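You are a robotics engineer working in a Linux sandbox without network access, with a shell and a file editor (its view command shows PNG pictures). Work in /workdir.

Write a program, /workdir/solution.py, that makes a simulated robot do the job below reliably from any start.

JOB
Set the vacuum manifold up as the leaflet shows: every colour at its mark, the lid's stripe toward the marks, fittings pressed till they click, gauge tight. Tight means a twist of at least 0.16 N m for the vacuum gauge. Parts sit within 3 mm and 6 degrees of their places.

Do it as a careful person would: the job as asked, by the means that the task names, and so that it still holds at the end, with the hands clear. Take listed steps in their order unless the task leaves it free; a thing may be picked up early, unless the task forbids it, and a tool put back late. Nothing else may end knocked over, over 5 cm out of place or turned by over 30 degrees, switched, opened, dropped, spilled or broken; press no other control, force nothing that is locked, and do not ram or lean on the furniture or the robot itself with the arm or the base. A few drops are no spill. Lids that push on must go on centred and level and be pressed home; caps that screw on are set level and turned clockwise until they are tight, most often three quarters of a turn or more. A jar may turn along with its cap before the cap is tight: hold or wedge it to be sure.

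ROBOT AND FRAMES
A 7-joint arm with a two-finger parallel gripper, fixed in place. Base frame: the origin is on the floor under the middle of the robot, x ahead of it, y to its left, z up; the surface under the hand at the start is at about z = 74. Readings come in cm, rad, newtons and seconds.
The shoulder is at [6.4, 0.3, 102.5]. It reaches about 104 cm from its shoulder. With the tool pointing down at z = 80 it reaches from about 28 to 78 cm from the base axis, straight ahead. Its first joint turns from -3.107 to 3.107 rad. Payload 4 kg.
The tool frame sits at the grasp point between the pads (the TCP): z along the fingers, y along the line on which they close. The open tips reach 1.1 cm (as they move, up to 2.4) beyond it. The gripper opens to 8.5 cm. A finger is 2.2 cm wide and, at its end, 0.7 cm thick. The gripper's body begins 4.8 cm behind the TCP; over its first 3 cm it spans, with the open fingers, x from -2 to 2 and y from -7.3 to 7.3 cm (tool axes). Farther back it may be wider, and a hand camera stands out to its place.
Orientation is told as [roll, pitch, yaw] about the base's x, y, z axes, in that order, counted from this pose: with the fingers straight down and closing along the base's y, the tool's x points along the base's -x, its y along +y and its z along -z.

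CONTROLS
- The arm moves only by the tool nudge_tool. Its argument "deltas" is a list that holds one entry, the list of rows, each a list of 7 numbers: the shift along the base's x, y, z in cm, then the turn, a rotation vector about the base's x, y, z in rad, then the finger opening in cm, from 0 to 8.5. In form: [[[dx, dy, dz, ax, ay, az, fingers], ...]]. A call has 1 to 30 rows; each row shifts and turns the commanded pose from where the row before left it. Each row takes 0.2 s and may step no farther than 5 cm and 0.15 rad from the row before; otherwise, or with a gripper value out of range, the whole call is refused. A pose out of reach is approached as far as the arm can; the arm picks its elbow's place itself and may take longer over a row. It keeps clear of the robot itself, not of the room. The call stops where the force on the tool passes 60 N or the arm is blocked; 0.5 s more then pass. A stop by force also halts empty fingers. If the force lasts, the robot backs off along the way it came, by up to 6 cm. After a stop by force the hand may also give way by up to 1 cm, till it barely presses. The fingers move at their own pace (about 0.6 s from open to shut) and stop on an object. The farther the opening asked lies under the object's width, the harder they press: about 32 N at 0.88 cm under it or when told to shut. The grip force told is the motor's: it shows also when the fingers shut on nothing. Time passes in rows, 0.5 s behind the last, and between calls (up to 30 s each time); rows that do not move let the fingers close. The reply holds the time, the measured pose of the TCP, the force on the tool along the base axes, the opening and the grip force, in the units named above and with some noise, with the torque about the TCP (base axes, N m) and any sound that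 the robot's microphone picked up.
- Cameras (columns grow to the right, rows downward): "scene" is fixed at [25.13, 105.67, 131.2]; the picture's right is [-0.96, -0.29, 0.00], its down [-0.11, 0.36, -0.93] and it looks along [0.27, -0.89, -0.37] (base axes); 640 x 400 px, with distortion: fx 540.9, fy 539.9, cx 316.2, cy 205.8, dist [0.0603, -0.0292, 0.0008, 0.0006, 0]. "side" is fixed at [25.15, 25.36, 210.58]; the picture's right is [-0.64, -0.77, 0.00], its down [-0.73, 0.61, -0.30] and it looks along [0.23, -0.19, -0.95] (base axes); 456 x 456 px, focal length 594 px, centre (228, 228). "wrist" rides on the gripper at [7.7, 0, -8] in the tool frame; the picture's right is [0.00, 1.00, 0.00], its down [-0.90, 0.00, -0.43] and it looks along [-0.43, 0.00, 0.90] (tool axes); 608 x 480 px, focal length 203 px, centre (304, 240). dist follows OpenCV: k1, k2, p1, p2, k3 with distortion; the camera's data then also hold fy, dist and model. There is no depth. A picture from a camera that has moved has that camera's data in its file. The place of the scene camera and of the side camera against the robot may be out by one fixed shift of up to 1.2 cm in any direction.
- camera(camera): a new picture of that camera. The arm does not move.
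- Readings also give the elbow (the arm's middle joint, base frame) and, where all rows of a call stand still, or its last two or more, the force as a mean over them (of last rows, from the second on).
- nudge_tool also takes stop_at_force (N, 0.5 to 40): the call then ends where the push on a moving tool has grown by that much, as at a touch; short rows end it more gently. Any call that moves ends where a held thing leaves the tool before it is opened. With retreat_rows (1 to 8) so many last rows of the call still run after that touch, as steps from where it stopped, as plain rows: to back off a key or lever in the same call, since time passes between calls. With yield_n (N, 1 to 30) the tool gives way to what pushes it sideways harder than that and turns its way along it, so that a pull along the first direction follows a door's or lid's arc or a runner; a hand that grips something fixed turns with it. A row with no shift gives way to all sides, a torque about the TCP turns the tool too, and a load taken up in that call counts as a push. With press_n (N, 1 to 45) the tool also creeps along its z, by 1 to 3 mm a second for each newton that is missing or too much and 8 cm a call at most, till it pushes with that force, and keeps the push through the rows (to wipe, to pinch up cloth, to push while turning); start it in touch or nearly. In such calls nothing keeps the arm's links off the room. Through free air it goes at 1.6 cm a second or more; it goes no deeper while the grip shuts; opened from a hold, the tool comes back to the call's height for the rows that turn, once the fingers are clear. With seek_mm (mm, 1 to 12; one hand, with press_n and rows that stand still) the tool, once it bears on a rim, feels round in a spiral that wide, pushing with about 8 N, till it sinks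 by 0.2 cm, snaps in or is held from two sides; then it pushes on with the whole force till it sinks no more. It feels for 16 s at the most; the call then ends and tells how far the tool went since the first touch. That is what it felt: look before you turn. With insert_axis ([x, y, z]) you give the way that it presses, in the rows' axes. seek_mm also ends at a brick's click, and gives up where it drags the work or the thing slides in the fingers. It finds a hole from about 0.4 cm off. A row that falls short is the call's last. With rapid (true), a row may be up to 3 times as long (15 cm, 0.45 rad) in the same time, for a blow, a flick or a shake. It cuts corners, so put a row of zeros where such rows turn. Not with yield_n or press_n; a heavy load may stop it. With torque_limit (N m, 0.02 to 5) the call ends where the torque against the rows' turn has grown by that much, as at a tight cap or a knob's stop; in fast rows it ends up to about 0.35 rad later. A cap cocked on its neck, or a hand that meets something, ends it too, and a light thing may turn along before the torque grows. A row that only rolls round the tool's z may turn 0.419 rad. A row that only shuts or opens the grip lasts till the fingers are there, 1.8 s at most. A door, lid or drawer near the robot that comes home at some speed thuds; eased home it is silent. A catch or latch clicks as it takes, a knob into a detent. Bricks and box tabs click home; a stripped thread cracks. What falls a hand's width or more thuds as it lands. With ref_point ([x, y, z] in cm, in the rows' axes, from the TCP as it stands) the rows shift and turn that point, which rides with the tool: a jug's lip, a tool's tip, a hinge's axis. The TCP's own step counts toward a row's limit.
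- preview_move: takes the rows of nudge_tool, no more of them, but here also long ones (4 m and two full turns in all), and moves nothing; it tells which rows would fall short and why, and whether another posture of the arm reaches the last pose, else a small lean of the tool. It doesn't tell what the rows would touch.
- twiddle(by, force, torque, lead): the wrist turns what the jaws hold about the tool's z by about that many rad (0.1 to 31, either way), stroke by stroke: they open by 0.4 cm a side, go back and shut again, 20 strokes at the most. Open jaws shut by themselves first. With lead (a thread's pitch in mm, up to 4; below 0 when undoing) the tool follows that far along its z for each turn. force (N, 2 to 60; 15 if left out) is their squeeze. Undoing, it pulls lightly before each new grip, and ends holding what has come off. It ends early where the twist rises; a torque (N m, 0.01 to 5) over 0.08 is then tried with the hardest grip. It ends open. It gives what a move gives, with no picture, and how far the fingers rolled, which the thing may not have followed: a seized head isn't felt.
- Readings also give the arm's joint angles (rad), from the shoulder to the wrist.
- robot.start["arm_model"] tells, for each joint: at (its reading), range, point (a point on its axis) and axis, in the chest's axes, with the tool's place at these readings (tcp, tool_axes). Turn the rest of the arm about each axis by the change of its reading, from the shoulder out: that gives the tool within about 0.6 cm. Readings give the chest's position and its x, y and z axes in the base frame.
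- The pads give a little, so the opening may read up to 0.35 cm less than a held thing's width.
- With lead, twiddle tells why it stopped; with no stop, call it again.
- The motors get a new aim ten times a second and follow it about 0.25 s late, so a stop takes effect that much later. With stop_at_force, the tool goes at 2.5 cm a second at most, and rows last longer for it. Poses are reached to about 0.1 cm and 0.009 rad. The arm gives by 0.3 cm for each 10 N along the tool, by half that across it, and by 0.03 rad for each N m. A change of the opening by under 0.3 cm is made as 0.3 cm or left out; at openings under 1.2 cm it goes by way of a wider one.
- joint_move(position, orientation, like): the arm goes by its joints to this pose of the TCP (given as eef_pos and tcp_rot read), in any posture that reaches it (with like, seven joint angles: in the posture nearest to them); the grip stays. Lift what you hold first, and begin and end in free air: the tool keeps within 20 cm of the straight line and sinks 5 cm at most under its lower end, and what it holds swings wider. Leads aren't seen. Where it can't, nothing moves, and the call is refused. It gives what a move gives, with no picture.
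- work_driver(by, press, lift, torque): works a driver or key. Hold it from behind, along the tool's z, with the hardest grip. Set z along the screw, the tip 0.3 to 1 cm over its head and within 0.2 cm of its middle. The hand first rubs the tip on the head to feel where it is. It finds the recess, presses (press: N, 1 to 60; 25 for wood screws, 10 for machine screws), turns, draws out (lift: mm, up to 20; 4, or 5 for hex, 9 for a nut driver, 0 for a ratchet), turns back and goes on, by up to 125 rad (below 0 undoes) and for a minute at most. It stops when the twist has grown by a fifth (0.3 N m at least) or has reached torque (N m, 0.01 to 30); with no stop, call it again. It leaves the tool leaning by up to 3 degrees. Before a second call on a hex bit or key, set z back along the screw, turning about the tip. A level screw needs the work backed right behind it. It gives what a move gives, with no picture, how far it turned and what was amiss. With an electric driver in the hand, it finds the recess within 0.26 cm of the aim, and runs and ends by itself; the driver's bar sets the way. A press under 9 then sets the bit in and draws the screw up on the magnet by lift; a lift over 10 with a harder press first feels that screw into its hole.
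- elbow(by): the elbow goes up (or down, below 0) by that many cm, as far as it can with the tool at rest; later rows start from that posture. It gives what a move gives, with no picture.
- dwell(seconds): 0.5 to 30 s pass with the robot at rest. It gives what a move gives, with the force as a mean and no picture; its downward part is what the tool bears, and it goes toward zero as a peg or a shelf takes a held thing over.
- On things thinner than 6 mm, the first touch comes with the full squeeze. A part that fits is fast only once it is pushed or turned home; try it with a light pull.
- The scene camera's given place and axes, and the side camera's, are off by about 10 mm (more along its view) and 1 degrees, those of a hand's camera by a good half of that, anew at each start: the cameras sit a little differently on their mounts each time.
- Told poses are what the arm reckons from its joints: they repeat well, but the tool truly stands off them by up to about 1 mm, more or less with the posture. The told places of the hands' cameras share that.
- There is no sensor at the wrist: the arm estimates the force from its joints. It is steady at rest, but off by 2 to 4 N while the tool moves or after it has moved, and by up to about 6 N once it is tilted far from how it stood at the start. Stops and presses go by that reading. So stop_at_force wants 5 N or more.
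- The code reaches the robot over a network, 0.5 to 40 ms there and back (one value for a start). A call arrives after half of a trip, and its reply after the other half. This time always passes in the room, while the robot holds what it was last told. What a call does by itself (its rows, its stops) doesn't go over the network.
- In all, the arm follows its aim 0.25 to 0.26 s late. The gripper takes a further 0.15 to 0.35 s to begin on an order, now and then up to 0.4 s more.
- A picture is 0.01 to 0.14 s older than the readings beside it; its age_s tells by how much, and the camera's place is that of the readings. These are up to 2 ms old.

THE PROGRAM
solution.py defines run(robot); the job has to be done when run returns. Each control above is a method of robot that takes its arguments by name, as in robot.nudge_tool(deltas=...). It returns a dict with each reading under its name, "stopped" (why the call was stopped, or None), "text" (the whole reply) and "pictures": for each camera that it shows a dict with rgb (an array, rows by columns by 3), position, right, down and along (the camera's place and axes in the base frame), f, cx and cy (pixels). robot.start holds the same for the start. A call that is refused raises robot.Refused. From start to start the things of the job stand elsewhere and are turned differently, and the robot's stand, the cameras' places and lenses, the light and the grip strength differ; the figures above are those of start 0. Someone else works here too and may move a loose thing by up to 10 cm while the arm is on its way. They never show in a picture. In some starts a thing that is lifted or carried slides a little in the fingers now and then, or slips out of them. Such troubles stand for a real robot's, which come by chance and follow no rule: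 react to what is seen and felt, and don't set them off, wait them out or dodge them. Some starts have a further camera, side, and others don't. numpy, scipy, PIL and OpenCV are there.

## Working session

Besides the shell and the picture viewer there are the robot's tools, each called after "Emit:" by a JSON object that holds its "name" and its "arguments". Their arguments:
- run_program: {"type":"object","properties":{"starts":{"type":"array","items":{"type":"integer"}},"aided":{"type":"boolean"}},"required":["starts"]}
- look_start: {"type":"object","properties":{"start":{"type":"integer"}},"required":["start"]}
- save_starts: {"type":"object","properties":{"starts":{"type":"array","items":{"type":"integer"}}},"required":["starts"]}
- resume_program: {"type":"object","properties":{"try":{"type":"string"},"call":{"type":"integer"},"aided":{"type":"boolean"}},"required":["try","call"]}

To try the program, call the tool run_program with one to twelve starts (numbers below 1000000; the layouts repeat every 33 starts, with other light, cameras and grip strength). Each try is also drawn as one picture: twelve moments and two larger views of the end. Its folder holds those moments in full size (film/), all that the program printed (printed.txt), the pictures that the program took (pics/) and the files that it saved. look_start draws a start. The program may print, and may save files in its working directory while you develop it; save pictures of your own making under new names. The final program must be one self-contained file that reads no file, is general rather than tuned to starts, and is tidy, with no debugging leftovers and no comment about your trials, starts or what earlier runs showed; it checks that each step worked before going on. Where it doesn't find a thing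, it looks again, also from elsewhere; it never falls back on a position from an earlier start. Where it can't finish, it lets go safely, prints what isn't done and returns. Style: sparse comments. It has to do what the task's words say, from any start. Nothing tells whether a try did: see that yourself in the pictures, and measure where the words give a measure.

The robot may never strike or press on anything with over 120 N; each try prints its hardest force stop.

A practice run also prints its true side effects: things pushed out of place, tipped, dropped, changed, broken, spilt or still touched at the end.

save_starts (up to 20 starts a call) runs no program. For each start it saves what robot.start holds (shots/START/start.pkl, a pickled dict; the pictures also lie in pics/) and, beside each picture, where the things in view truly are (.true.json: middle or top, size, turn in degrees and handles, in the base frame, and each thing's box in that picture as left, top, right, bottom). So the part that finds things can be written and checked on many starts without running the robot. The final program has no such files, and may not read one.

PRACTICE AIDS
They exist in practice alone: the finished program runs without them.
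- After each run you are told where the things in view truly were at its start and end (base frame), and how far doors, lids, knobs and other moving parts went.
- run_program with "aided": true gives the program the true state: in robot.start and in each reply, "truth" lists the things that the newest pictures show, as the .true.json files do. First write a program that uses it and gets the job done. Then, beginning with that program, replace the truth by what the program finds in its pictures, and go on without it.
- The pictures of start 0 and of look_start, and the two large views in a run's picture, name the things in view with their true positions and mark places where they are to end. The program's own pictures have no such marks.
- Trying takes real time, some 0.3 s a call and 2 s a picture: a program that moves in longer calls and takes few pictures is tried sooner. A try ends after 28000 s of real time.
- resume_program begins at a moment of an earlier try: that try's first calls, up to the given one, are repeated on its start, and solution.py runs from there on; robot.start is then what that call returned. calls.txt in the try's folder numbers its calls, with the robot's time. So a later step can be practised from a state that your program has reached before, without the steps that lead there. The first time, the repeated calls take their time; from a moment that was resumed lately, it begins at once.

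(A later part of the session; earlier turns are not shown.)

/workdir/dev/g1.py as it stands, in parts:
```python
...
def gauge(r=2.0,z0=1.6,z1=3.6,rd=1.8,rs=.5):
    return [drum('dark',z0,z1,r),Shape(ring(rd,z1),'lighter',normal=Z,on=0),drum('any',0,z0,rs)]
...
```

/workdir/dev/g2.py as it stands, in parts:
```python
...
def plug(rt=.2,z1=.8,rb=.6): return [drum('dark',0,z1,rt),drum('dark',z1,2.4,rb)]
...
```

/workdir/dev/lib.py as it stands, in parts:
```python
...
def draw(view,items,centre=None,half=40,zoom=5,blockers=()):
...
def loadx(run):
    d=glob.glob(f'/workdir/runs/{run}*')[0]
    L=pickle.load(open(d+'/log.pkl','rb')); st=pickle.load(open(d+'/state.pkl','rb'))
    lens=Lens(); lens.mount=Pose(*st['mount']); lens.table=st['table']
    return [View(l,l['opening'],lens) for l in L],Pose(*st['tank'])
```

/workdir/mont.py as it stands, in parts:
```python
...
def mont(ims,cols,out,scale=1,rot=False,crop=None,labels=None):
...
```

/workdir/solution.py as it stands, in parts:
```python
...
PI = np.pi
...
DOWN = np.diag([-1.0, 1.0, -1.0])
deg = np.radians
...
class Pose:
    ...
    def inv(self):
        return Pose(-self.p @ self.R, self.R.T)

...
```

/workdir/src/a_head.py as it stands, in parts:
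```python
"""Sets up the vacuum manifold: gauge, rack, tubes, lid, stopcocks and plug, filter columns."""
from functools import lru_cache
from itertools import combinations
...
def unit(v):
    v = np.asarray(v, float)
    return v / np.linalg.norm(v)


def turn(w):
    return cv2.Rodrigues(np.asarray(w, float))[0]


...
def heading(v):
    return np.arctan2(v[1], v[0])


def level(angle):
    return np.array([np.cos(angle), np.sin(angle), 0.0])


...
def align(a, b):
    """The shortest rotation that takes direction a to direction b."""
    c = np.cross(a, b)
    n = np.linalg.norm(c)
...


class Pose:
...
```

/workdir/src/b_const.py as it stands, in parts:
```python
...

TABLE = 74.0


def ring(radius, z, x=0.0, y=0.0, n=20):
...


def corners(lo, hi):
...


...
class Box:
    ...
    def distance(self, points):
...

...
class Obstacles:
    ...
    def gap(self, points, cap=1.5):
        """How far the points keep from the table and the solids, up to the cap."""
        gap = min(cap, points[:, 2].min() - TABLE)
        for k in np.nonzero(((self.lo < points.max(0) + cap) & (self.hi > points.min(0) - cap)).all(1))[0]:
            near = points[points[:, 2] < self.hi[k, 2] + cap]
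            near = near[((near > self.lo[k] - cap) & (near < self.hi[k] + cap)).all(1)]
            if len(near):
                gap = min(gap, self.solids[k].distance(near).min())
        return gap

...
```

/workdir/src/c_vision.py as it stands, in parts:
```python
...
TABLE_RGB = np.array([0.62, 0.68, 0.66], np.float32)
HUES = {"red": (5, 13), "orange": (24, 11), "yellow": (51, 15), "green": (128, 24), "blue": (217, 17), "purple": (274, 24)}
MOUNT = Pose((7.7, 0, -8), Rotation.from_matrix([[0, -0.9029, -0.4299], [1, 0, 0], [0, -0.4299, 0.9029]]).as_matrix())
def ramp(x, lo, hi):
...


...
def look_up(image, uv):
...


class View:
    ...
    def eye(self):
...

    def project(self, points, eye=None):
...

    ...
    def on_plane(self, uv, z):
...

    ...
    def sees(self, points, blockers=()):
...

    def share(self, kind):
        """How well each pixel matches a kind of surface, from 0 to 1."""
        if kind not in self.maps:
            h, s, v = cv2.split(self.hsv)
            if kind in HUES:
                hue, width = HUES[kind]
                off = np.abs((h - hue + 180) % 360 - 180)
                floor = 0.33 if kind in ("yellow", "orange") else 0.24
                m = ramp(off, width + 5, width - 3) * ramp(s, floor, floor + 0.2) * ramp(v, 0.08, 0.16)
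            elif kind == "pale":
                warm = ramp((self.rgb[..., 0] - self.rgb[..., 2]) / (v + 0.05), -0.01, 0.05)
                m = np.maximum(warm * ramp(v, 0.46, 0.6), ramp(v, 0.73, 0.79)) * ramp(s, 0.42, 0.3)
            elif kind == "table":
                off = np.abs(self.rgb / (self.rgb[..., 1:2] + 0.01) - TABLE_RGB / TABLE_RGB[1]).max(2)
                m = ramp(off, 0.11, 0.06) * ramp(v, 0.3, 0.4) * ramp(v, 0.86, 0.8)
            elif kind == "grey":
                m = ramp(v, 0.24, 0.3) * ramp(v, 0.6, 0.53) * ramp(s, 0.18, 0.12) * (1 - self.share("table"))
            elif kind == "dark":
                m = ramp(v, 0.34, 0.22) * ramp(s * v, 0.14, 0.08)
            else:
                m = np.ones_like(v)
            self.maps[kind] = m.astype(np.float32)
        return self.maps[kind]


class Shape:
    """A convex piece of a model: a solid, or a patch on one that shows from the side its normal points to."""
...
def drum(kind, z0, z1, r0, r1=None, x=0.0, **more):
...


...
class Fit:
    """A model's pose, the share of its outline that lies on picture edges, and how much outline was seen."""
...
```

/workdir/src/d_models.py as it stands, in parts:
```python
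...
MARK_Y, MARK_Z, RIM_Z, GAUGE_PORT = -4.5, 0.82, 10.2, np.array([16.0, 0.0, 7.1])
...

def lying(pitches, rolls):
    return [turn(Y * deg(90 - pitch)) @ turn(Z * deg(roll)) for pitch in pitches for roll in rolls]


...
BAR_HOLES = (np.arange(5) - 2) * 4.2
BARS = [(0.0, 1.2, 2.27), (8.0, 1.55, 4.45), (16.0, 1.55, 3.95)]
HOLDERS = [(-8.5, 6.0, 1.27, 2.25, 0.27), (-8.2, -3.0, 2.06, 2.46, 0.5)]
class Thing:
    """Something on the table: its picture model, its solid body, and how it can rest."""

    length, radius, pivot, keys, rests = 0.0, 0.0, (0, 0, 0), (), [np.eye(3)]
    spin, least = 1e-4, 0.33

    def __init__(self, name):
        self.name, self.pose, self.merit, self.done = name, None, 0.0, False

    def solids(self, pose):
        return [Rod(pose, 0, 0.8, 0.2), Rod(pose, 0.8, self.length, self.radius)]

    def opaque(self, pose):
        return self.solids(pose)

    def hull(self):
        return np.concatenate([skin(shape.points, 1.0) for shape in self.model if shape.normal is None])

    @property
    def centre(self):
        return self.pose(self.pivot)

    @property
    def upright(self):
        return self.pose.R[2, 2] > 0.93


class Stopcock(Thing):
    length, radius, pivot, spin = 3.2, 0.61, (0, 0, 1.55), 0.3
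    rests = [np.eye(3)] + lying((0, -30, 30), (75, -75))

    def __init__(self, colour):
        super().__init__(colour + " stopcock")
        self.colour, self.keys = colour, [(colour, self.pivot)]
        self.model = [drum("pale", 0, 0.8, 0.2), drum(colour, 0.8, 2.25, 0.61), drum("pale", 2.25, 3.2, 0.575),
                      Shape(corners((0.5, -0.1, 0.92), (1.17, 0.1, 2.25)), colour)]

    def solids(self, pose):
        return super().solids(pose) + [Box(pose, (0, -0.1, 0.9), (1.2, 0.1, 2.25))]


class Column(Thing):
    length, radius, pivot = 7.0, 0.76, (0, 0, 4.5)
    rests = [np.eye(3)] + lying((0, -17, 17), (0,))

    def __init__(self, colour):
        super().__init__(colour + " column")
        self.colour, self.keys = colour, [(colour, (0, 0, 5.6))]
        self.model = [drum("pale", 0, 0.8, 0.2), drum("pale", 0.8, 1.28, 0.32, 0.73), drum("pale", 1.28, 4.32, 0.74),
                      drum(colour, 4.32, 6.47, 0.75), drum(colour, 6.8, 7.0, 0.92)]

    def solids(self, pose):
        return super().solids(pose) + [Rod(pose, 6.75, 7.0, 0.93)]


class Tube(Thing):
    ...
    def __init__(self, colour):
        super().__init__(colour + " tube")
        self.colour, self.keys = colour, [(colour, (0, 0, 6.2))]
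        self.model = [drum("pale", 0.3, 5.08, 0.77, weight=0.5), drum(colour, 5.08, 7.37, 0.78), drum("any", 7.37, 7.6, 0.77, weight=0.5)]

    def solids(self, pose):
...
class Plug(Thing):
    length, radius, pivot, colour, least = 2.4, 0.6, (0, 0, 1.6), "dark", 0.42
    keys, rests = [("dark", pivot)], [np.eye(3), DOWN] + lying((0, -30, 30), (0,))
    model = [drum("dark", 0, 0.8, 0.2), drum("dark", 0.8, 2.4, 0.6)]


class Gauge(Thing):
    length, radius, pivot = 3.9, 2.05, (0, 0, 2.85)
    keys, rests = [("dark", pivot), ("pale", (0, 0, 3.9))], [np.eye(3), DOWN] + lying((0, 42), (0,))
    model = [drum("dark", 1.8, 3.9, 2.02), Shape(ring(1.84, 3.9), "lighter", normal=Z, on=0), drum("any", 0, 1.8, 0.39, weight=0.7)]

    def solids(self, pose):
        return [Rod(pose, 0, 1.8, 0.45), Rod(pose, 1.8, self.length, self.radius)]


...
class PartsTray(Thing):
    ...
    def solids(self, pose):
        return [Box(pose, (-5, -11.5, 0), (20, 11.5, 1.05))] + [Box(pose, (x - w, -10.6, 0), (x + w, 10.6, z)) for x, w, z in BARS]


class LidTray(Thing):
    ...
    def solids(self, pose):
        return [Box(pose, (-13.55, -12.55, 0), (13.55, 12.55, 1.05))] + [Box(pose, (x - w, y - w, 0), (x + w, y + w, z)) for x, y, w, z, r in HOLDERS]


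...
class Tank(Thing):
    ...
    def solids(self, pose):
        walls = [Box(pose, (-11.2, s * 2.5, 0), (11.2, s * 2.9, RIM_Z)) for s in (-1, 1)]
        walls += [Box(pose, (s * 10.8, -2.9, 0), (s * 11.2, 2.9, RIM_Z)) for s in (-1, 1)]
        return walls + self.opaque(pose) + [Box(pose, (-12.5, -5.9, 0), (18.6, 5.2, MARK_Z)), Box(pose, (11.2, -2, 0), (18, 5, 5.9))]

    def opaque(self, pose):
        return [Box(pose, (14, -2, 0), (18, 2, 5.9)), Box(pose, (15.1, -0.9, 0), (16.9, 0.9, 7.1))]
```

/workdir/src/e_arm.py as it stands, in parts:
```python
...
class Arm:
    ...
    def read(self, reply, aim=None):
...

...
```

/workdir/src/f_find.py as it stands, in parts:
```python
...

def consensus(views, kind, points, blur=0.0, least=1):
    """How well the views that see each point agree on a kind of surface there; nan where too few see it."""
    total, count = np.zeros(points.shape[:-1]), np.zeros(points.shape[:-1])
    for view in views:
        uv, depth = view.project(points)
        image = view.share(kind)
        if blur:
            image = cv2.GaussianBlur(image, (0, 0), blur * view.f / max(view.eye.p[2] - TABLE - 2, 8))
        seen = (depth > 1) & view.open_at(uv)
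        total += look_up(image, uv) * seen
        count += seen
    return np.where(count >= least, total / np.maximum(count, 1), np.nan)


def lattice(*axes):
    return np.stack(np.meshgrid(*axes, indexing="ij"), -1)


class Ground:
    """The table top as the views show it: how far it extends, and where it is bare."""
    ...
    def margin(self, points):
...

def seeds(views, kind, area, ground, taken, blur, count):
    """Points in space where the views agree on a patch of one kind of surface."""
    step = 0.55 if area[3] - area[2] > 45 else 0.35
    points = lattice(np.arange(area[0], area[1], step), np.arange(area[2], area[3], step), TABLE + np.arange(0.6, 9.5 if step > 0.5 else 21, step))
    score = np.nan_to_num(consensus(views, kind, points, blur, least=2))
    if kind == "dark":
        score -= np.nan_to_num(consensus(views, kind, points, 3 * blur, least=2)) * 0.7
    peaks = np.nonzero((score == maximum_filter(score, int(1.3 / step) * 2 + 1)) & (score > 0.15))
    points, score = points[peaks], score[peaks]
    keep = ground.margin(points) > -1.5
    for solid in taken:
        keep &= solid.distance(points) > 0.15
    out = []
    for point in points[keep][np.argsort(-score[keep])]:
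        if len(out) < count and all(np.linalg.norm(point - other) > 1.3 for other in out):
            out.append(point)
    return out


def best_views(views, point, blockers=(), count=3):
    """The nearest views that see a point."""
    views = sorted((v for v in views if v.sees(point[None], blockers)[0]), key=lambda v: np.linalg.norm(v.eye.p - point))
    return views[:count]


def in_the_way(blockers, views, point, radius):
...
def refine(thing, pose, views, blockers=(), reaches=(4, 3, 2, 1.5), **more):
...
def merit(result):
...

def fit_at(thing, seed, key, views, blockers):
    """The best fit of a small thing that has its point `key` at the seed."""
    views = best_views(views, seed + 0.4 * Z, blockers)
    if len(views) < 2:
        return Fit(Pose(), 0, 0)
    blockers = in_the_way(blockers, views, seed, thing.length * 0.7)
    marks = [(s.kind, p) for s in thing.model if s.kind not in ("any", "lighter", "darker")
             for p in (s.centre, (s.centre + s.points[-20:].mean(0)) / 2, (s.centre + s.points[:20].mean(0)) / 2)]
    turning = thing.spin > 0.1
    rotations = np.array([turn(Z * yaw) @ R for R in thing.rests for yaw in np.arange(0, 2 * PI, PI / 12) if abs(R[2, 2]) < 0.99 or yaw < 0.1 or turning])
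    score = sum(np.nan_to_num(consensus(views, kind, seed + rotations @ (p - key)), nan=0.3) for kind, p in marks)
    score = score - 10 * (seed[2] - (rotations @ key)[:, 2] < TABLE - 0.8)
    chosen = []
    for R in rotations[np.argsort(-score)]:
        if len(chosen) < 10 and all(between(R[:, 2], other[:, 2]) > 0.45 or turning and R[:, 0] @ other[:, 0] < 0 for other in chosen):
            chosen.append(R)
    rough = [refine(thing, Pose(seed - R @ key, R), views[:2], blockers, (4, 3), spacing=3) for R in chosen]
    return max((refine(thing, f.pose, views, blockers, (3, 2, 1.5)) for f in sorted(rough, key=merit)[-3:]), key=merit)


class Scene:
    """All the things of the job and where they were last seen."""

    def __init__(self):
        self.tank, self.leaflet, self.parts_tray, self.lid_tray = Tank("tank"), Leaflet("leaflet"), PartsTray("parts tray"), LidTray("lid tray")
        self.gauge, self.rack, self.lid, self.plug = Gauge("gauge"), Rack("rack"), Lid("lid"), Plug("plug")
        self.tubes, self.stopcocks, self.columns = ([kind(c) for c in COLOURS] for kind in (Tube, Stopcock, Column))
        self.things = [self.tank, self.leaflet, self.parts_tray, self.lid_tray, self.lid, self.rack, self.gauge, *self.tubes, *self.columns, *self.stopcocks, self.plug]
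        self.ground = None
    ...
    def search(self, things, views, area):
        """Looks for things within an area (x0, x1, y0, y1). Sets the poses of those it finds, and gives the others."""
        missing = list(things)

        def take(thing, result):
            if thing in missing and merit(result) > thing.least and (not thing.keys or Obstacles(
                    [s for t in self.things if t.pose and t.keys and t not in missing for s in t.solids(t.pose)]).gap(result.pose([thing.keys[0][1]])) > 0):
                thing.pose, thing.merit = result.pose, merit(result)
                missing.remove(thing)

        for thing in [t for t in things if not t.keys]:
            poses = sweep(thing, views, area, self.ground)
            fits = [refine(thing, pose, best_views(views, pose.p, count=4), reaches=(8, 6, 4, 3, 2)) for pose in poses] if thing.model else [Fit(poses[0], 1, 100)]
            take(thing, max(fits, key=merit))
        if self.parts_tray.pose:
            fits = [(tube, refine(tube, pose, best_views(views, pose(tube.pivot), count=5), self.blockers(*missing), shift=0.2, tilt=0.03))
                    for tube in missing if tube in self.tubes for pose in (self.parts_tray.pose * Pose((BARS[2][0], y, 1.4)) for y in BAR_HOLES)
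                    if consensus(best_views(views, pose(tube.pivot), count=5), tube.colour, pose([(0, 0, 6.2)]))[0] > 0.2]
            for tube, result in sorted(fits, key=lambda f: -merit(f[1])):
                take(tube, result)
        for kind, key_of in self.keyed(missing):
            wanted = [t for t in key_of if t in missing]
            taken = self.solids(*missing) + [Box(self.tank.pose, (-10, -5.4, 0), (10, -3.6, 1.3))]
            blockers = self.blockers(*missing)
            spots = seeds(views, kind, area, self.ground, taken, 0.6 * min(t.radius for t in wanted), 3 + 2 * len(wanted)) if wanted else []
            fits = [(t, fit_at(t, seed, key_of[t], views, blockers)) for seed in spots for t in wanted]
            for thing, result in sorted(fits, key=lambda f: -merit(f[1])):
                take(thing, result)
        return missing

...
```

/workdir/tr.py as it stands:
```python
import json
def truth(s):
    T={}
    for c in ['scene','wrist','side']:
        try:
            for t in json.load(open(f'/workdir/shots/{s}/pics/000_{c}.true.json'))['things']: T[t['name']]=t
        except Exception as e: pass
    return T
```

View /workdir/v/a.png

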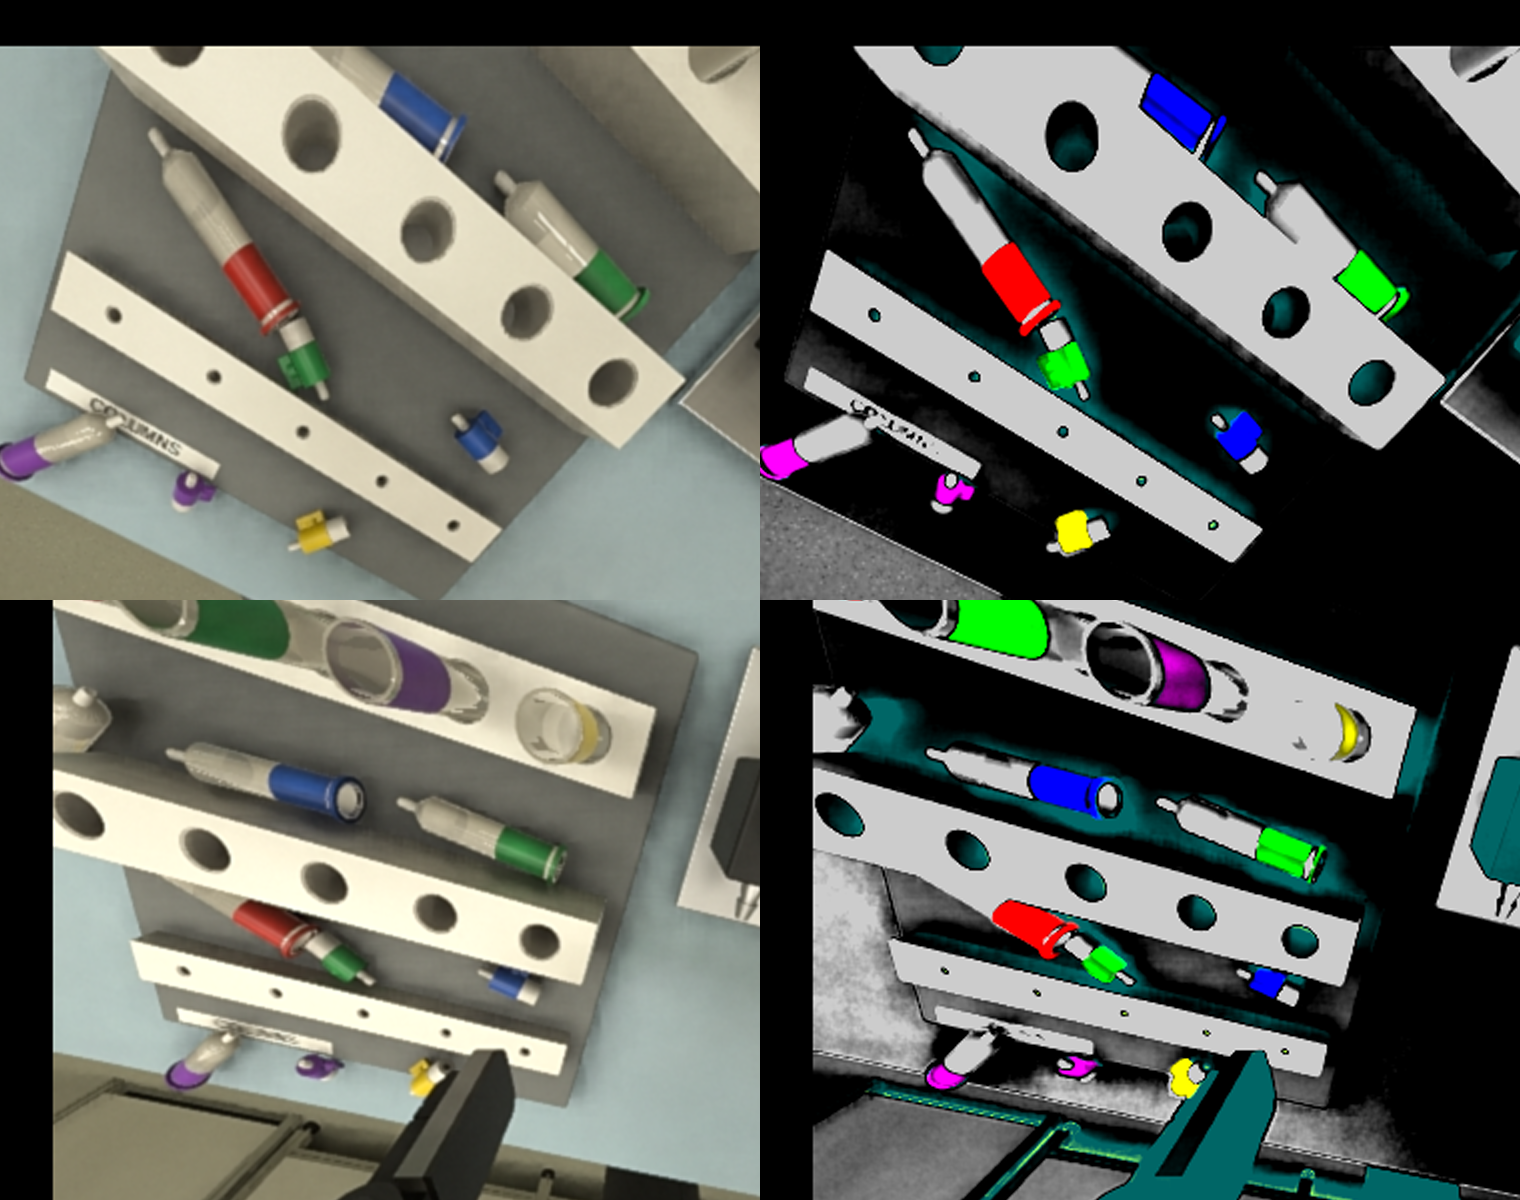

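```bash
cd /workdir; python3 - <<'E'
s=open('src/f_find.py').read()
a=s.index('def consensus('); b=s.index('def lattice(')
s=s[:a]+'''def consensus(views, kind, points, blur=0.0, least=1, blockers=()):
    """How well the views that see each point agree on a kind of surface there; nan where too few see it."""
    total, count = np.zeros(points.shape[:-1]), np.zeros(points.shape[:-1])
    for view in views:
        image = view.share(kind)
        if blur:
            image = cv2.GaussianBlur(image, (0, 0), blur * view.f / max(view.eye.p[2] - TABLE - 2, 8))
        seen = view.sees(points, blockers)
        total += look_up(image, view.project(points)[0]) * seen
        count += seen
    return np.where(count >= least, total / np.maximum(count, 1), np.nan)


'''+s[b:]
a=s.index('def seeds('); b=s.index('def best_views(')
s=s[:a]+'''def seeds(views, kind, area, ground, taken, blockers, blur, count):
    """Points in space where the views agree on a patch of one kind of surface."""
    step, height = (0.6, 9.5) if area[3] - area[2] > 45 else (0.45, 21)
    points = lattice(np.arange(area[0], area[1], step), np.arange(area[2], area[3], step), TABLE + np.arange(0.6, height, step)).reshape(-1, 3)
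    points = points[ground.margin(points) > -1.5]
    points = points[np.nan_to_num(consensus(views, kind, points, blur, 2)) > 0.12]
    for solid in taken:
        points = points[solid.distance(points) > 0.15]
    score = np.nan_to_num(consensus(views, kind, points, blur, 2, blockers))
    if kind == "dark":
        score -= np.nan_to_num(consensus(views, kind, points, 3 * blur, 2, blockers)) * 0.7
    out = []
    while len(out) < count and score.max(initial=0) > 0.12:
        out.append(points[score.argmax()])
        score[np.linalg.norm((points - out[-1]) * (1, 1, 0.5), axis=1) < 1.2 + blur] = 0
    return out


'''+s[b:]
a=s.index('def fit_at('); b=s.index('class Scene')
s=s[:a]+'''def likeness(thing, origins, axes, views, blockers):
    """For many poses of a round thing, how well its colours are seen on it and are absent beside it."""
    total, weight = 0.0, 0.5
    for view in views:
        ray = view.eye.p - origins - thing.pivot[2] * axes
        side = np.cross(axes, ray)
        broad = np.linalg.norm(side, axis=1) / np.linalg.norm(ray, axis=1)
        side /= np.linalg.norm(side, axis=1, keepdims=True) + 1e-9
        frames = np.stack([np.cross(side, axes), side, axes], 1)
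        for kind, sign, local in thing.samples:
            points = origins[:, None] + local @ frames
            seen = view.sees(points, blockers) * np.abs(sign) * (broad[:, None] + 0.1)
            share = look_up(view.share(kind), view.project(points)[0])
            total = total + (seen * np.where(sign > 0, share, 1 - share)).sum(1) + 0.62 * (np.abs(sign) * 1.1 - seen).sum(1)
            weight += 1.1 * np.abs(sign).sum()
    return total / weight


def guess_at(thing, seed, key, views, blockers):
    """Likely poses of a round thing that has its point `key` near the seed, with their likeness."""
    axes = np.array([level(yaw) * np.cos(deg(pitch)) + Z * np.sin(deg(pitch)) for pitch in thing.pitches
                     for yaw in np.arange(0, 2 * PI, PI / 12 if abs(pitch) < 90 else 7)])
    middles = np.tile(seed, (len(axes), 1))
    rng = np.random.default_rng(0)
    for spread, keep, brood in ((1.0, 16, 12), (0.7, 10, 30), (0.35, 6, 30)):
        middles, axes = np.repeat(middles, brood, 0), np.repeat(axes, brood, 0)
        shake = rng.normal(size=(2, len(axes), 3)) * spread * (np.arange(len(axes)) % brood > 0)[:, None]
        middles, axes = middles + 0.3 * shake[0], axes + 0.12 * shake[1]
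        axes /= np.linalg.norm(axes, axis=1, keepdims=True)
        origins = middles - key[2] * axes
        score = likeness(thing, origins, axes, views, blockers) - (np.minimum(origins[:, 2], middles[:, 2] - thing.radius / 2) < TABLE - 0.2)
        chosen = []
        while len(chosen) < keep:
            chosen.append((score.max(), score.argmax()))
            score = np.where(axes @ axes[chosen[-1][1]] > np.cos(0.3), score - 1, score)
        middles, axes = middles[[k for _, k in chosen]], axes[[k for _, k in chosen]]
    return [(s, Pose(m - key[2] * a, align(Z, a + 1e-6 * X))) for (s, _), m, a in zip(chosen, middles, axes) if s > chosen[0][0] - 0.03][:3]


def fit_at(thing, seed, key, views, blockers):
    """The best fit of a small thing that has its point `key` near the seed."""
    views = best_views(views, seed + 0.4 * Z, blockers, 4)
    if len(views) < 2:
        return Fit(Pose(), 0, 0)
    blockers = in_the_way(blockers, views, seed, thing.length * 0.7)
    rolls = [Pose(R=turn(Z * a)) for a in np.arange(0, 6.2, PI / 3 if thing.spin > 0.1 else 7)]
    rough = [refine(thing, pose * roll, views[:3], blockers, (5, 3), spacing=3) for _, pose in guess_at(thing, seed, key, views, blockers) for roll in rolls]
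    return max((refine(thing, f.pose, views[:3], blockers, (4, 3, 2, 1.5)) for f in sorted(rough, key=merit)[-2:]), key=merit)


'''+s[b:]
a=s.index("        if self.parts_tray.pose:"); b=s.index("        for kind, key_of in")
s=s[:a]+'''        if self.parts_tray.pose:
            slots = [self.parts_tray.pose * Pose((BARS[2][0], y, 1.4)) for y in BAR_HOLES]
            votes = [(band_vote(tube, slot, views), tube, slot) for tube in missing if tube in self.tubes for slot in slots]
            for vote, tube, slot in sorted(votes, key=lambda v: -v[0]):
                take(tube, Fit(slot, vote, 100))
'''+s[b:]
s=s.replace("seeds(views, kind, area, self.ground, taken, 0.6","seeds(views, kind, area, self.ground, taken, blockers, 0.6")
s=s.replace('''class Scene:''','''def band_vote(tube, pose, views):
    """How clearly the best side views show a standing tube's colour at this pose."""
    votes = [0.0]
    for view in views:
        ray = unit(pose.inv()(view.eye.p) - tube.pivot)
        points = pose([0.75 * level(heading(ray) + a) + z * Z for a in (-0.7, 0, 0.7) for z in (5.5, 6.2, 6.9)])
        if ray[2] < 0.97 and view.sees(points).all():
            votes.append(float(look_up(view.share(tube.colour), view.project(points)[0]).mean()))
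    return np.mean(sorted(votes)[-max(2, len(votes) // 2):])


class Scene:''')
open('src/f_find.py','w').write(s)

s=open('src/d_models.py').read()
s=s.replace('''def lying(pitches, rolls):
    return [turn(Y * deg(90 - pitch)) @ turn(Z * deg(roll)) for pitch in pitches for roll in rolls]
''','''def samples(colour, *drums):
    """Points on and beside drums (kind, z0, z1, radius), x toward the eye, with the surface wanted (+) or not wanted (-) there."""
    rows = []
    for kind, z0, z1, r in drums:
        for z in np.linspace(z0 + 0.2, z1 - 0.2, 3 if r > 0.3 else 1):
            own = 1.0 if kind == colour else 0.6
            rows += [(kind, own, (0.8 * r, side * 0.6 * r, z)) for side in (-1, 1)] + [(kind, -own * 0.7, (0, side * (r + 0.3), z)) for side in (-1, 1)]
            rows += [(colour, -1.0, (r, 0, z))] * (kind != colour)
    rows += [(colour, -1.0, (0, 0, z)) for z in (drums[0][1] - 0.5, drums[-1][2] + 0.5)]
    return [(kind, *(np.array([row[i] for row in rows if row[0] == kind]) for i in (1, 2))) for kind in sorted({row[0] for row in rows})]
''')
s=s.replace("length, radius, pivot, keys, rests = 0.0, 0.0, (0, 0, 0), (), [np.eye(3)]\n    spin, least = 1e-4, 0.33","length, radius, pivot, keys = 0.0, 0.0, (0, 0, 0), ()\n    spin, least, pitches = 1e-4, 0.33, (90, 0, -20, 20)")
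s=s.replace("    rests = [np.eye(3)] + lying((0, -30, 30), (75, -75))\n","    least, pitches = 0.4, (90, -90, 0, -30, 30)\n")
s=s.replace("    rests = [np.eye(3)] + lying((0, -17, 17), (0,))\n","")
s=s.replace('''                      Shape(corners((0.5, -0.1, 0.92), (1.17, 0.1, 2.25)), colour)]
''','''                      Shape(corners((0.5, -0.1, 0.92), (1.17, 0.1, 2.25)), colour)]
        self.samples = samples(colour, ("pale", 0.2, 0.8, 0.2), (colour, 0.8, 2.25, 0.6), ("pale", 2.25, 3.2, 0.57))
''')
s=s.replace('''drum(colour, 6.8, 7.0, 0.92)]
''','''drum(colour, 6.8, 7.0, 0.92)]
        self.samples = samples(colour, ("pale", 0.2, 0.8, 0.2), ("pale", 1.2, 4.3, 0.74), (colour, 4.3, 6.9, 0.75))
''')
s=s.replace('''[drum("pale", 0.3, 5.08, 0.77, weight=0.5), drum(colour, 5.08, 7.37, 0.78), drum("any", 7.37, 7.6, 0.77, weight=0.5)]
''','''[drum("any", 0.3, 5.08, 0.77, weight=0.3), drum(colour, 5.08, 7.37, 0.78), drum("any", 7.37, 7.6, 0.77, weight=0.5)]
        self.samples = samples(colour, ("pale", 0.3, 5.08, 0.77), (colour, 5.08, 7.37, 0.78))
''')
s=s.replace('''    keys, rests = [("dark", pivot)], [np.eye(3), DOWN] + lying((0, -30, 30), (0,))
''','''    keys, pitches, samples = [("dark", pivot)], Stopcock.pitches, samples("dark", ("dark", 0.2, 0.8, 0.2), ("dark", 0.8, 2.4, 0.6))
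''')
s=s.replace('''    keys, rests = [("dark", pivot), ("pale", (0, 0, 3.9))], [np.eye(3), DOWN] + lying((0, 42), (0,))
''','''    keys, pitches, samples = [("dark", pivot), ("pale", (0, 0, 3.9))], (90, -90, -65, 0, 42), samples("dark", ("dark", 1.8, 3.9, 2.02))
''')
open('src/d_models.py','w').write(s)
E
cd dev; export OMP_NUM_THREADS=1 OPENBLAS_NUM_THREADS=1; (python3 tf.py c 22 25 0 > /tmp/o1 &  python3 tf.py c 12 31 28; wait); cat /tmp/o1
```

```text
12 24s gau NONE | greCol 0.36 | purCol 0.43 | plu NONE
31 22s gau 0.39 | purCol 0.40 | plu 0.53 e19.72!
28 24s rac 0.44 | gau NONE | greTub 0.45 | bluTub 0.49 e15.85! | bluCol NONE | plu NONE
22 23s lidTra 0.44 | rac 0.43 e0.39! | gau NONE | greCol NONE | purCol 0.35 | purSto NONE | plu NONE
25 25s gau NONE | bluCol 0.44 | redSto 0.42 e54.01! | purSto NONE
0 23s gau NONE | plu 0.45 e33.18!
```

```bash
cd /workdir/dev; cat > t.py <<'E'
from tf import *
ims=[]
for s in (12,31,28,22,25,0):
    V,T=loadx(f'010_start{s}'); W=V[:1]+V[-10:]; tr=truth(s)
    area=(T.p[0]-30,T.p[0]+28,-66,56)
    sc=Scene(); sc.tank.pose=T; sc.ground=Ground(W); sc.search(sc.things[1:6],W,area)
    print(s,tr.get('blanking plug',{}).get('centre'))
    for th,kind,key in ((sc.gauge,*sc.gauge.keys[0]),(sc.gauge,*sc.gauge.keys[1]),(sc.plug,*sc.plug.keys[0])):
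        print('  ',th.name,kind,[(seed.round(0).astype(int).tolist(),round(merit(fit_at(th,seed,np.array(key),W,sc.blockers())),2)) for seed in seeds(W,kind,area,sc.ground,sc.solids()+[Box(T,(-10,-5.4,0),(10,-3.6,1.3))],sc.blockers(),0.6*th.radius,5)])
    v=V[-1]; c=sc.lid_tray.pose([-9,3,1])
    w=View.__new__(View); w.__dict__=dict(v.__dict__)
    m=sum(v.share(c)[...,None]*np.array(col) for c,col in zip(['pale','dark'],[(.8,.8,.8),(0,.6,.6)])); w.rgb=m.astype(np.float32)
    ims+=[draw(v,[],c,(130,100),1.5),draw(w,[],c,(130,100),1.5)]
mont(ims,4,'../v/a.png')
E
python3 t.py
```

```text
12 [48.2, -18.8, 74.6]
   gauge dark [([36, 19, 82], 0.21), ([34, -31, 81], 0.15), ([57, -25, 79], 0.1), ([34, 19, 82], 0.06), ([35, -46, 75], 0.21)]
   gauge pale [([55, -51, 78], 0.1), ([55, -46, 78], 0.12), ([55, -49, 81], 0.08), ([55, -43, 78], 0.1), ([55, -40, 79], 0.09)]
   plug dark [([36, -45, 75], 0.24), ([65, -44, 78], 0.35), ([35, -46, 75], 0.12), ([60, -44, 77], 0.1), ([62, -42, 79], 0.32)]
31 [40.3, -22.6, 74.6]
   gauge dark [([71, -44, 78], 0), ([35, 18, 79], 0.15), ([60, -26, 79], 0.06), ([37, 18, 83], 0.06), ([43, -43, 78], 0.39)]
   gauge pale [([76, -3, 80], 0), ([77, 9, 79], 0.08), ([76, -15, 83], 0.16), ([56, -50, 78], 0.1), ([57, -52, 78], 0.12)]
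   plug dark [([43, -43, 76], 0.19), ([43, -42, 79], 0.24), ([65, -38, 78], 0.32), ([40, -23, 75], 0.5), ([61, -26, 79], 0.45)]
28 [38.0, -14.4, 75.7]
   gauge dark [([29, -24, 79], 0.21), ([29, 25, 79], 0.16), ([56, -29, 78], 0.12), ([59, 19, 81], 0.12), ([55, -31, 79], 0.06)]
   gauge pale [([71, 11, 78], 0.09), ([70, 20, 77], 0.13), ([67, 17, 83], 0.09), ([70, 13, 81], 0.15), ([72, 19, 75], 0.13)]
   plug dark [([55, -38, 78], 0.28), ([55, -30, 82], 0.38), ([55, -34, 78], 0.37), ([55, -28, 83], 0.2), ([70, -1, 77], 0.56)]
22 [42.2, -16.2, 74.6]
   gauge dark [([69, -41, 76], 0.25), ([64, -17, 80], 0.31), ([77, -43, 78], 0.19), ([64, -21, 79], 0.1), ([39, 20, 83], 0.07)]
   gauge pale [([79, 7, 79], 0), ([76, 13, 83], 0.14), ([78, 16, 79], 0.16), ([79, 5, 78], 0.15), ([78, 2, 79], 0.13)]
   plug dark [([69, -44, 78], 0.27), ([72, -43, 78], 0.32), ([65, -21, 79], 0.23), ([82, -42, 77], 0.21), ([68, -41, 76], 0.22)]
25 [48.7, -13.2, 74.6]
   gauge dark [([76, -33, 78], 0.16), ([77, -29, 78], 0), ([66, 16, 81], 0.2), ([79, -31, 78], 0.16), ([39, -17, 83], 0.11)]
   gauge pale [([81, 19, 81], 0), ([78, 22, 83], 0.14), ([79, -9, 83], 0), ([79, 20, 81], 0.1), ([82, 28, 78], 0.23)]
   plug dark [([49, -34, 76], 0.26), ([61, 40, 76], 0.19), ([67, 20, 75], 0.33), ([61, 31, 76], 0.26), ([49, -13, 75], 0.62)]
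0 [51.6, -22.0, 74.6]
   gauge dark [([72, -41, 78], 0.14), ([54, -43, 76], 0.23), ([69, -25, 78], 0.22), ([70, -25, 83], 0.21), ([71, -43, 82], 0.17)]
   gauge pale [([64, -50, 78], 0.12), ([64, -47, 78], 0.07), ([65, -37, 78], 0.07), ([64, -44, 78], 0.13), ([65, -40, 78], 0.09)]
   plug dark [([71, -46, 78], 0.35), ([71, -47, 81], 0.26), ([70, -49, 78], 0.45), ([71, -25, 83], 0.43), ([62, 29, 76], 0.25)]
```

View /workdir/v/a.png

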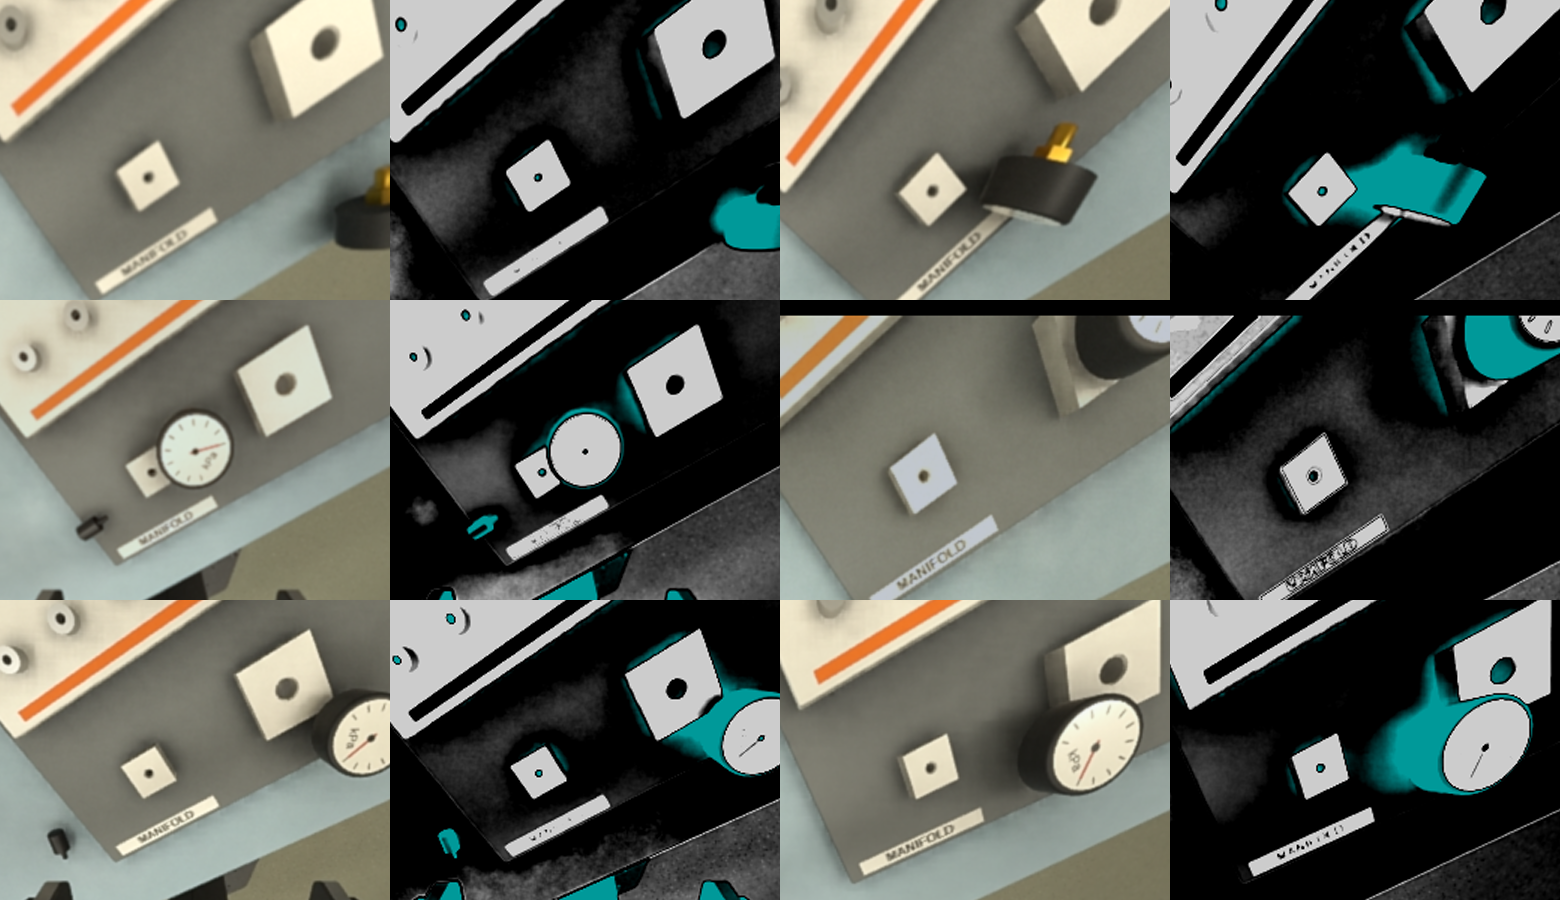

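```bash
cd /workdir; python3 - <<'E'
s=open('src/f_find.py').read()
a=s.index('def seeds('); b=s.index('def best_views(')
s=s[:a]+'''def unexplained(view, solids, ground):
    """The view without the room beyond the table and without the given solids."""
    rows, columns = view.free.shape
    pixels = lattice(np.arange(1.5, rows, 4), np.arange(1.5, columns, 4))[..., ::-1]
    mask = cv2.resize((ground.margin(view.on_plane(pixels, TABLE)) > 0).astype(np.uint8), (columns, rows))
    for solid in solids:
        uv, depth = view.project(solid.pose(corners(-solid.half - 0.25, solid.half + 0.25)))
        if depth.max() > 1:
            cv2.fillConvexPoly(mask, cv2.convexHull(np.clip(uv, -3e4, 3e4).astype(np.int32)), 0)
    rest = copy(view)
    rest.free = view.free * mask
    return rest


def seeds(views, kind, area, ground, taken, blockers, blur, count):
    """Points in space where the views agree on a patch of one kind of surface."""
    step, height = (0.6, 9.5 if kind in HUES else 6.5) if area[3] - area[2] > 45 else (0.45, 21)
    points = lattice(np.arange(area[0], area[1], step), np.arange(area[2], area[3], step), TABLE + np.arange(0.6, height, step)).reshape(-1, 3)
    points = points[ground.margin(points) > -1.5]
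    if kind not in HUES:
        views, blockers = [unexplained(view, blockers, ground) for view in views], ()
    points = points[np.nan_to_num(consensus(views, kind, points, blur, 2)) > 0.12]
    for solid in taken:
        points = points[solid.distance(points) > 0.15]
    score = np.nan_to_num(consensus(views, kind, points, blur, 2, blockers))
    if kind not in HUES:
        score -= np.nan_to_num(consensus(views, kind, points, 3 * blur, 2)) * 0.7
        score *= 1 - 1 / np.maximum(sum(view.sees(points) for view in views), 1)
    out = []
    while len(out) < count and score.max(initial=0) > 0.08:
        out.append(points[score.argmax()])
        score[np.linalg.norm((points - out[-1]) * (1, 1, 0.5), axis=1) < 1.2 + blur] = 0
    return out


'''+s[b:]
s=s.replace('''        broad = np.linalg.norm(side, axis=1) / np.linalg.norm(ray, axis=1)
''','''        cos = (axes * ray).sum(1) / np.linalg.norm(ray, axis=1)
        facing = np.c_[np.sqrt(1.01 - cos ** 2), ramp(cos, 0.1, 0.5), ramp(-cos, 0.1, 0.5)]
''')
s=s.replace('''        for kind, sign, local in thing.samples:''','''        for kind, sign, local, face in thing.samples:''')
s=s.replace("* np.abs(sign) * (broad[:, None] + 0.1)","* np.abs(sign) * facing[:, face]")
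s=s.replace('''0.62 * (np.abs(sign) * 1.1 - seen).sum(1)
            weight += 1.1 * np.abs(sign).sum()''','''0.62 * (np.abs(sign) - seen).sum(1)
            weight += np.abs(sign).sum()''')
s=s.replace('''            fits = [(t, fit_at(t, seed''','''            spots += [self.lid_tray.pose((x, y, z + 1.0)) + (t is self.gauge) * 1.4 * Z for t, (x, y, _, z, _) in zip((self.plug, self.gauge), HOLDERS)
                      if t in wanted and self.lid_tray.pose]
            fits = [(t, fit_at(t, seed''')
s=s.replace('''            taken = self.solids(*missing) + [Box(self.tank.pose, (-10, -5.4, 0), (10, -3.6, 1.3))]
            blockers = self.blockers(*missing)''','''            taken, blockers = self.solids(*missing), self.blockers(*missing)''')
open('src/f_find.py','w').write(s)

s=open('src/d_models.py').read()
a=s.index('def samples('); b=s.index('MARKS = ')
s=s[:a]+'''def samples(colour, *drums, ends=()):
    """Points on and beside drums (kind, z0, z1, radius), x toward the eye, with the surface wanted (+) or not wanted (-) there."""
    rows = [(kind, sign, point, face) for kind, sign, radius, z, face in ends for point in ring(radius, z, n=6)]
    for kind, z0, z1, r in drums:
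        for z in np.linspace(z0 + 0.2, z1 - 0.2, 3 if r > 0.3 else 1):
            own = 1.0 if kind == colour else 0.6
            rows += [(kind, own, (0.8 * r, side * 0.6 * r, z), 0) for side in (-1, 1)] + [(kind, -own * 0.7, (0, side * (r + 0.3), z), 0) for side in (-1, 1)]
            rows += [(colour, -1.0, (r, 0, z), 0)] * (kind != colour)
    rows += [(colour, -1.0, (0, 0, z), 0) for z in (drums[0][1] - 0.5, drums[-1][2] + 0.5)]
    return [(kind, *(np.array([row[i] for row in rows if row[0] == kind]) for i in (1, 2, 3))) for kind in sorted({row[0] for row in rows})]


'''+s[b:]
s=s.replace('''    keys, pitches, samples = [("dark", pivot), ("pale", (0, 0, 3.9))], (90, -90, -65, 0, 42), samples("dark", ("dark", 1.8, 3.9, 2.02))
    model = [drum("dark", 1.8, 3.9, 2.02), Shape(ring(1.84, 3.9), "lighter", normal=Z, on=0), drum("any", 0, 1.8, 0.39, weight=0.7)]
''','''    keys, pitches = [("pale", (0, 0, 3.9)), ("brass", (0, 0, 0.9)), ("dark", pivot)], (90, -90, -65, -40, 0, 42)
    model = [drum("dark", 1.8, 3.9, 2.02), Shape(ring(1.84, 3.9), "lighter", normal=Z, on=0), drum("brass", 0, 1.8, 0.39, 0.5, on=None, weight=0.7)]
    samples = samples("dark", ("dark", 1.8, 3.9, 2.02), ends=[("pale", 2, 1.3, 3.9, 1), ("pale", -1.5, 2.2, 3.8, 1), ("dark", 1, 1.5, 1.8, 2), ("brass", 1, 0.2, 0.3, 2)])
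''')
s=s.replace('''        return [Box(pose, (14, -2, 0), (18, 2, 5.9)), Box(pose, (15.1, -0.9, 0), (16.9, 0.9, 7.1))]''','''        return [Box(pose, (14, -2, 0), (18, 2, 5.9)), Box(pose, (15.1, -0.9, 0), (16.9, 0.9, 7.1)), Box(pose, (-12.5, -5.9, 0), (18.6, 5.2, MARK_Z))]''')
s=s.replace("return walls + self.opaque(pose) + [Box(pose, (-12.5, -5.9, 0), (18.6, 5.2, MARK_Z)), Box(pose, (11.2","return walls + self.opaque(pose) + [Box(pose, (11.2")
s=s.replace('''        return [Box(pose, (-5, -11.5, 0), (20, 11.5, 1.05))] + [Box(pose, (x - w''','''        return [Box(pose, (-5, -11.5, 0), (20, 11.5, 1.05 - GIVE))] + self.opaque(pose)

    def opaque(self, pose):
        return [Box(pose, (x - w''')
s=s.replace('''        return [Box(pose, (-13.55, -12.55, 0), (13.55, 12.55, 1.05))] + [Box(pose, (x - w''','''        return [Box(pose, (-13.55, -12.55, 0), (13.55, 12.55, 1.05 - GIVE))] + self.opaque(pose)

    def opaque(self, pose):
        return [Box(pose, (x - w''')
s=s.replace(", on=None, weight=0.7",", weight=0.7")
open('src/d_models.py','w').write(s)
s=open('src/b_const.py').read()
s=s.replace("TABLE = 74.0\n","TABLE = 74.0\nGIVE = 0.2  # floors count as this much lower, so that a finger may come nearer to them than to other things\n").replace("points[:, 2].min() - TABLE)","points[:, 2].min() - TABLE + GIVE)")
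open('src/b_const.py','w').write(s)
s=open('src/c_vision.py').read()
s=s.replace('"yellow": (51, 15),','"brass": (40, 16), "yellow": (51, 15),').replace('''floor = 0.33 if kind in ("yellow", "orange") else 0.24''','''floor = {"yellow": 0.33, "orange": 0.33, "brass": 0.42}.get(kind, 0.24)''')
open('src/c_vision.py','w').write(s)
s=open('src/a_head.py').read()
s=s.replace("from functools","from copy import copy\nfrom functools")
open('src/a_head.py','w').write(s)
s=open('dev/tf.py').read()
s=s.replace("V[:1]+V[-10:]","V")
open('dev/tf.py','w').write(s)
E
cd dev; export OMP_NUM_THREADS=1 OPENBLAS_NUM_THREADS=1; (python3 tf.py c 31 25 0 > /tmp/o1 &  sleep 5; python3 tf.py c 22 12 28; wait); cat /tmp/o1
```

```text
22 19s rac 0.42 e0.33! | greCol NONE | purCol 0.43 | greSto 0.48 e0.41!
12 20s greCol 0.36 | purCol 0.42 | greSto 0.57 e18.58!
28 20s rac 0.44 | gau NONE | greTub 0.45 | bluTub 0.49 e15.85! | bluCol NONE | plu 0.50 e35.09!
31 20s purCol 0.40
25 21s gau NONE | redCol 0.60 e0.34! | bluCol 0.44 | redSto 0.48 e54.16!
0 18s 
```

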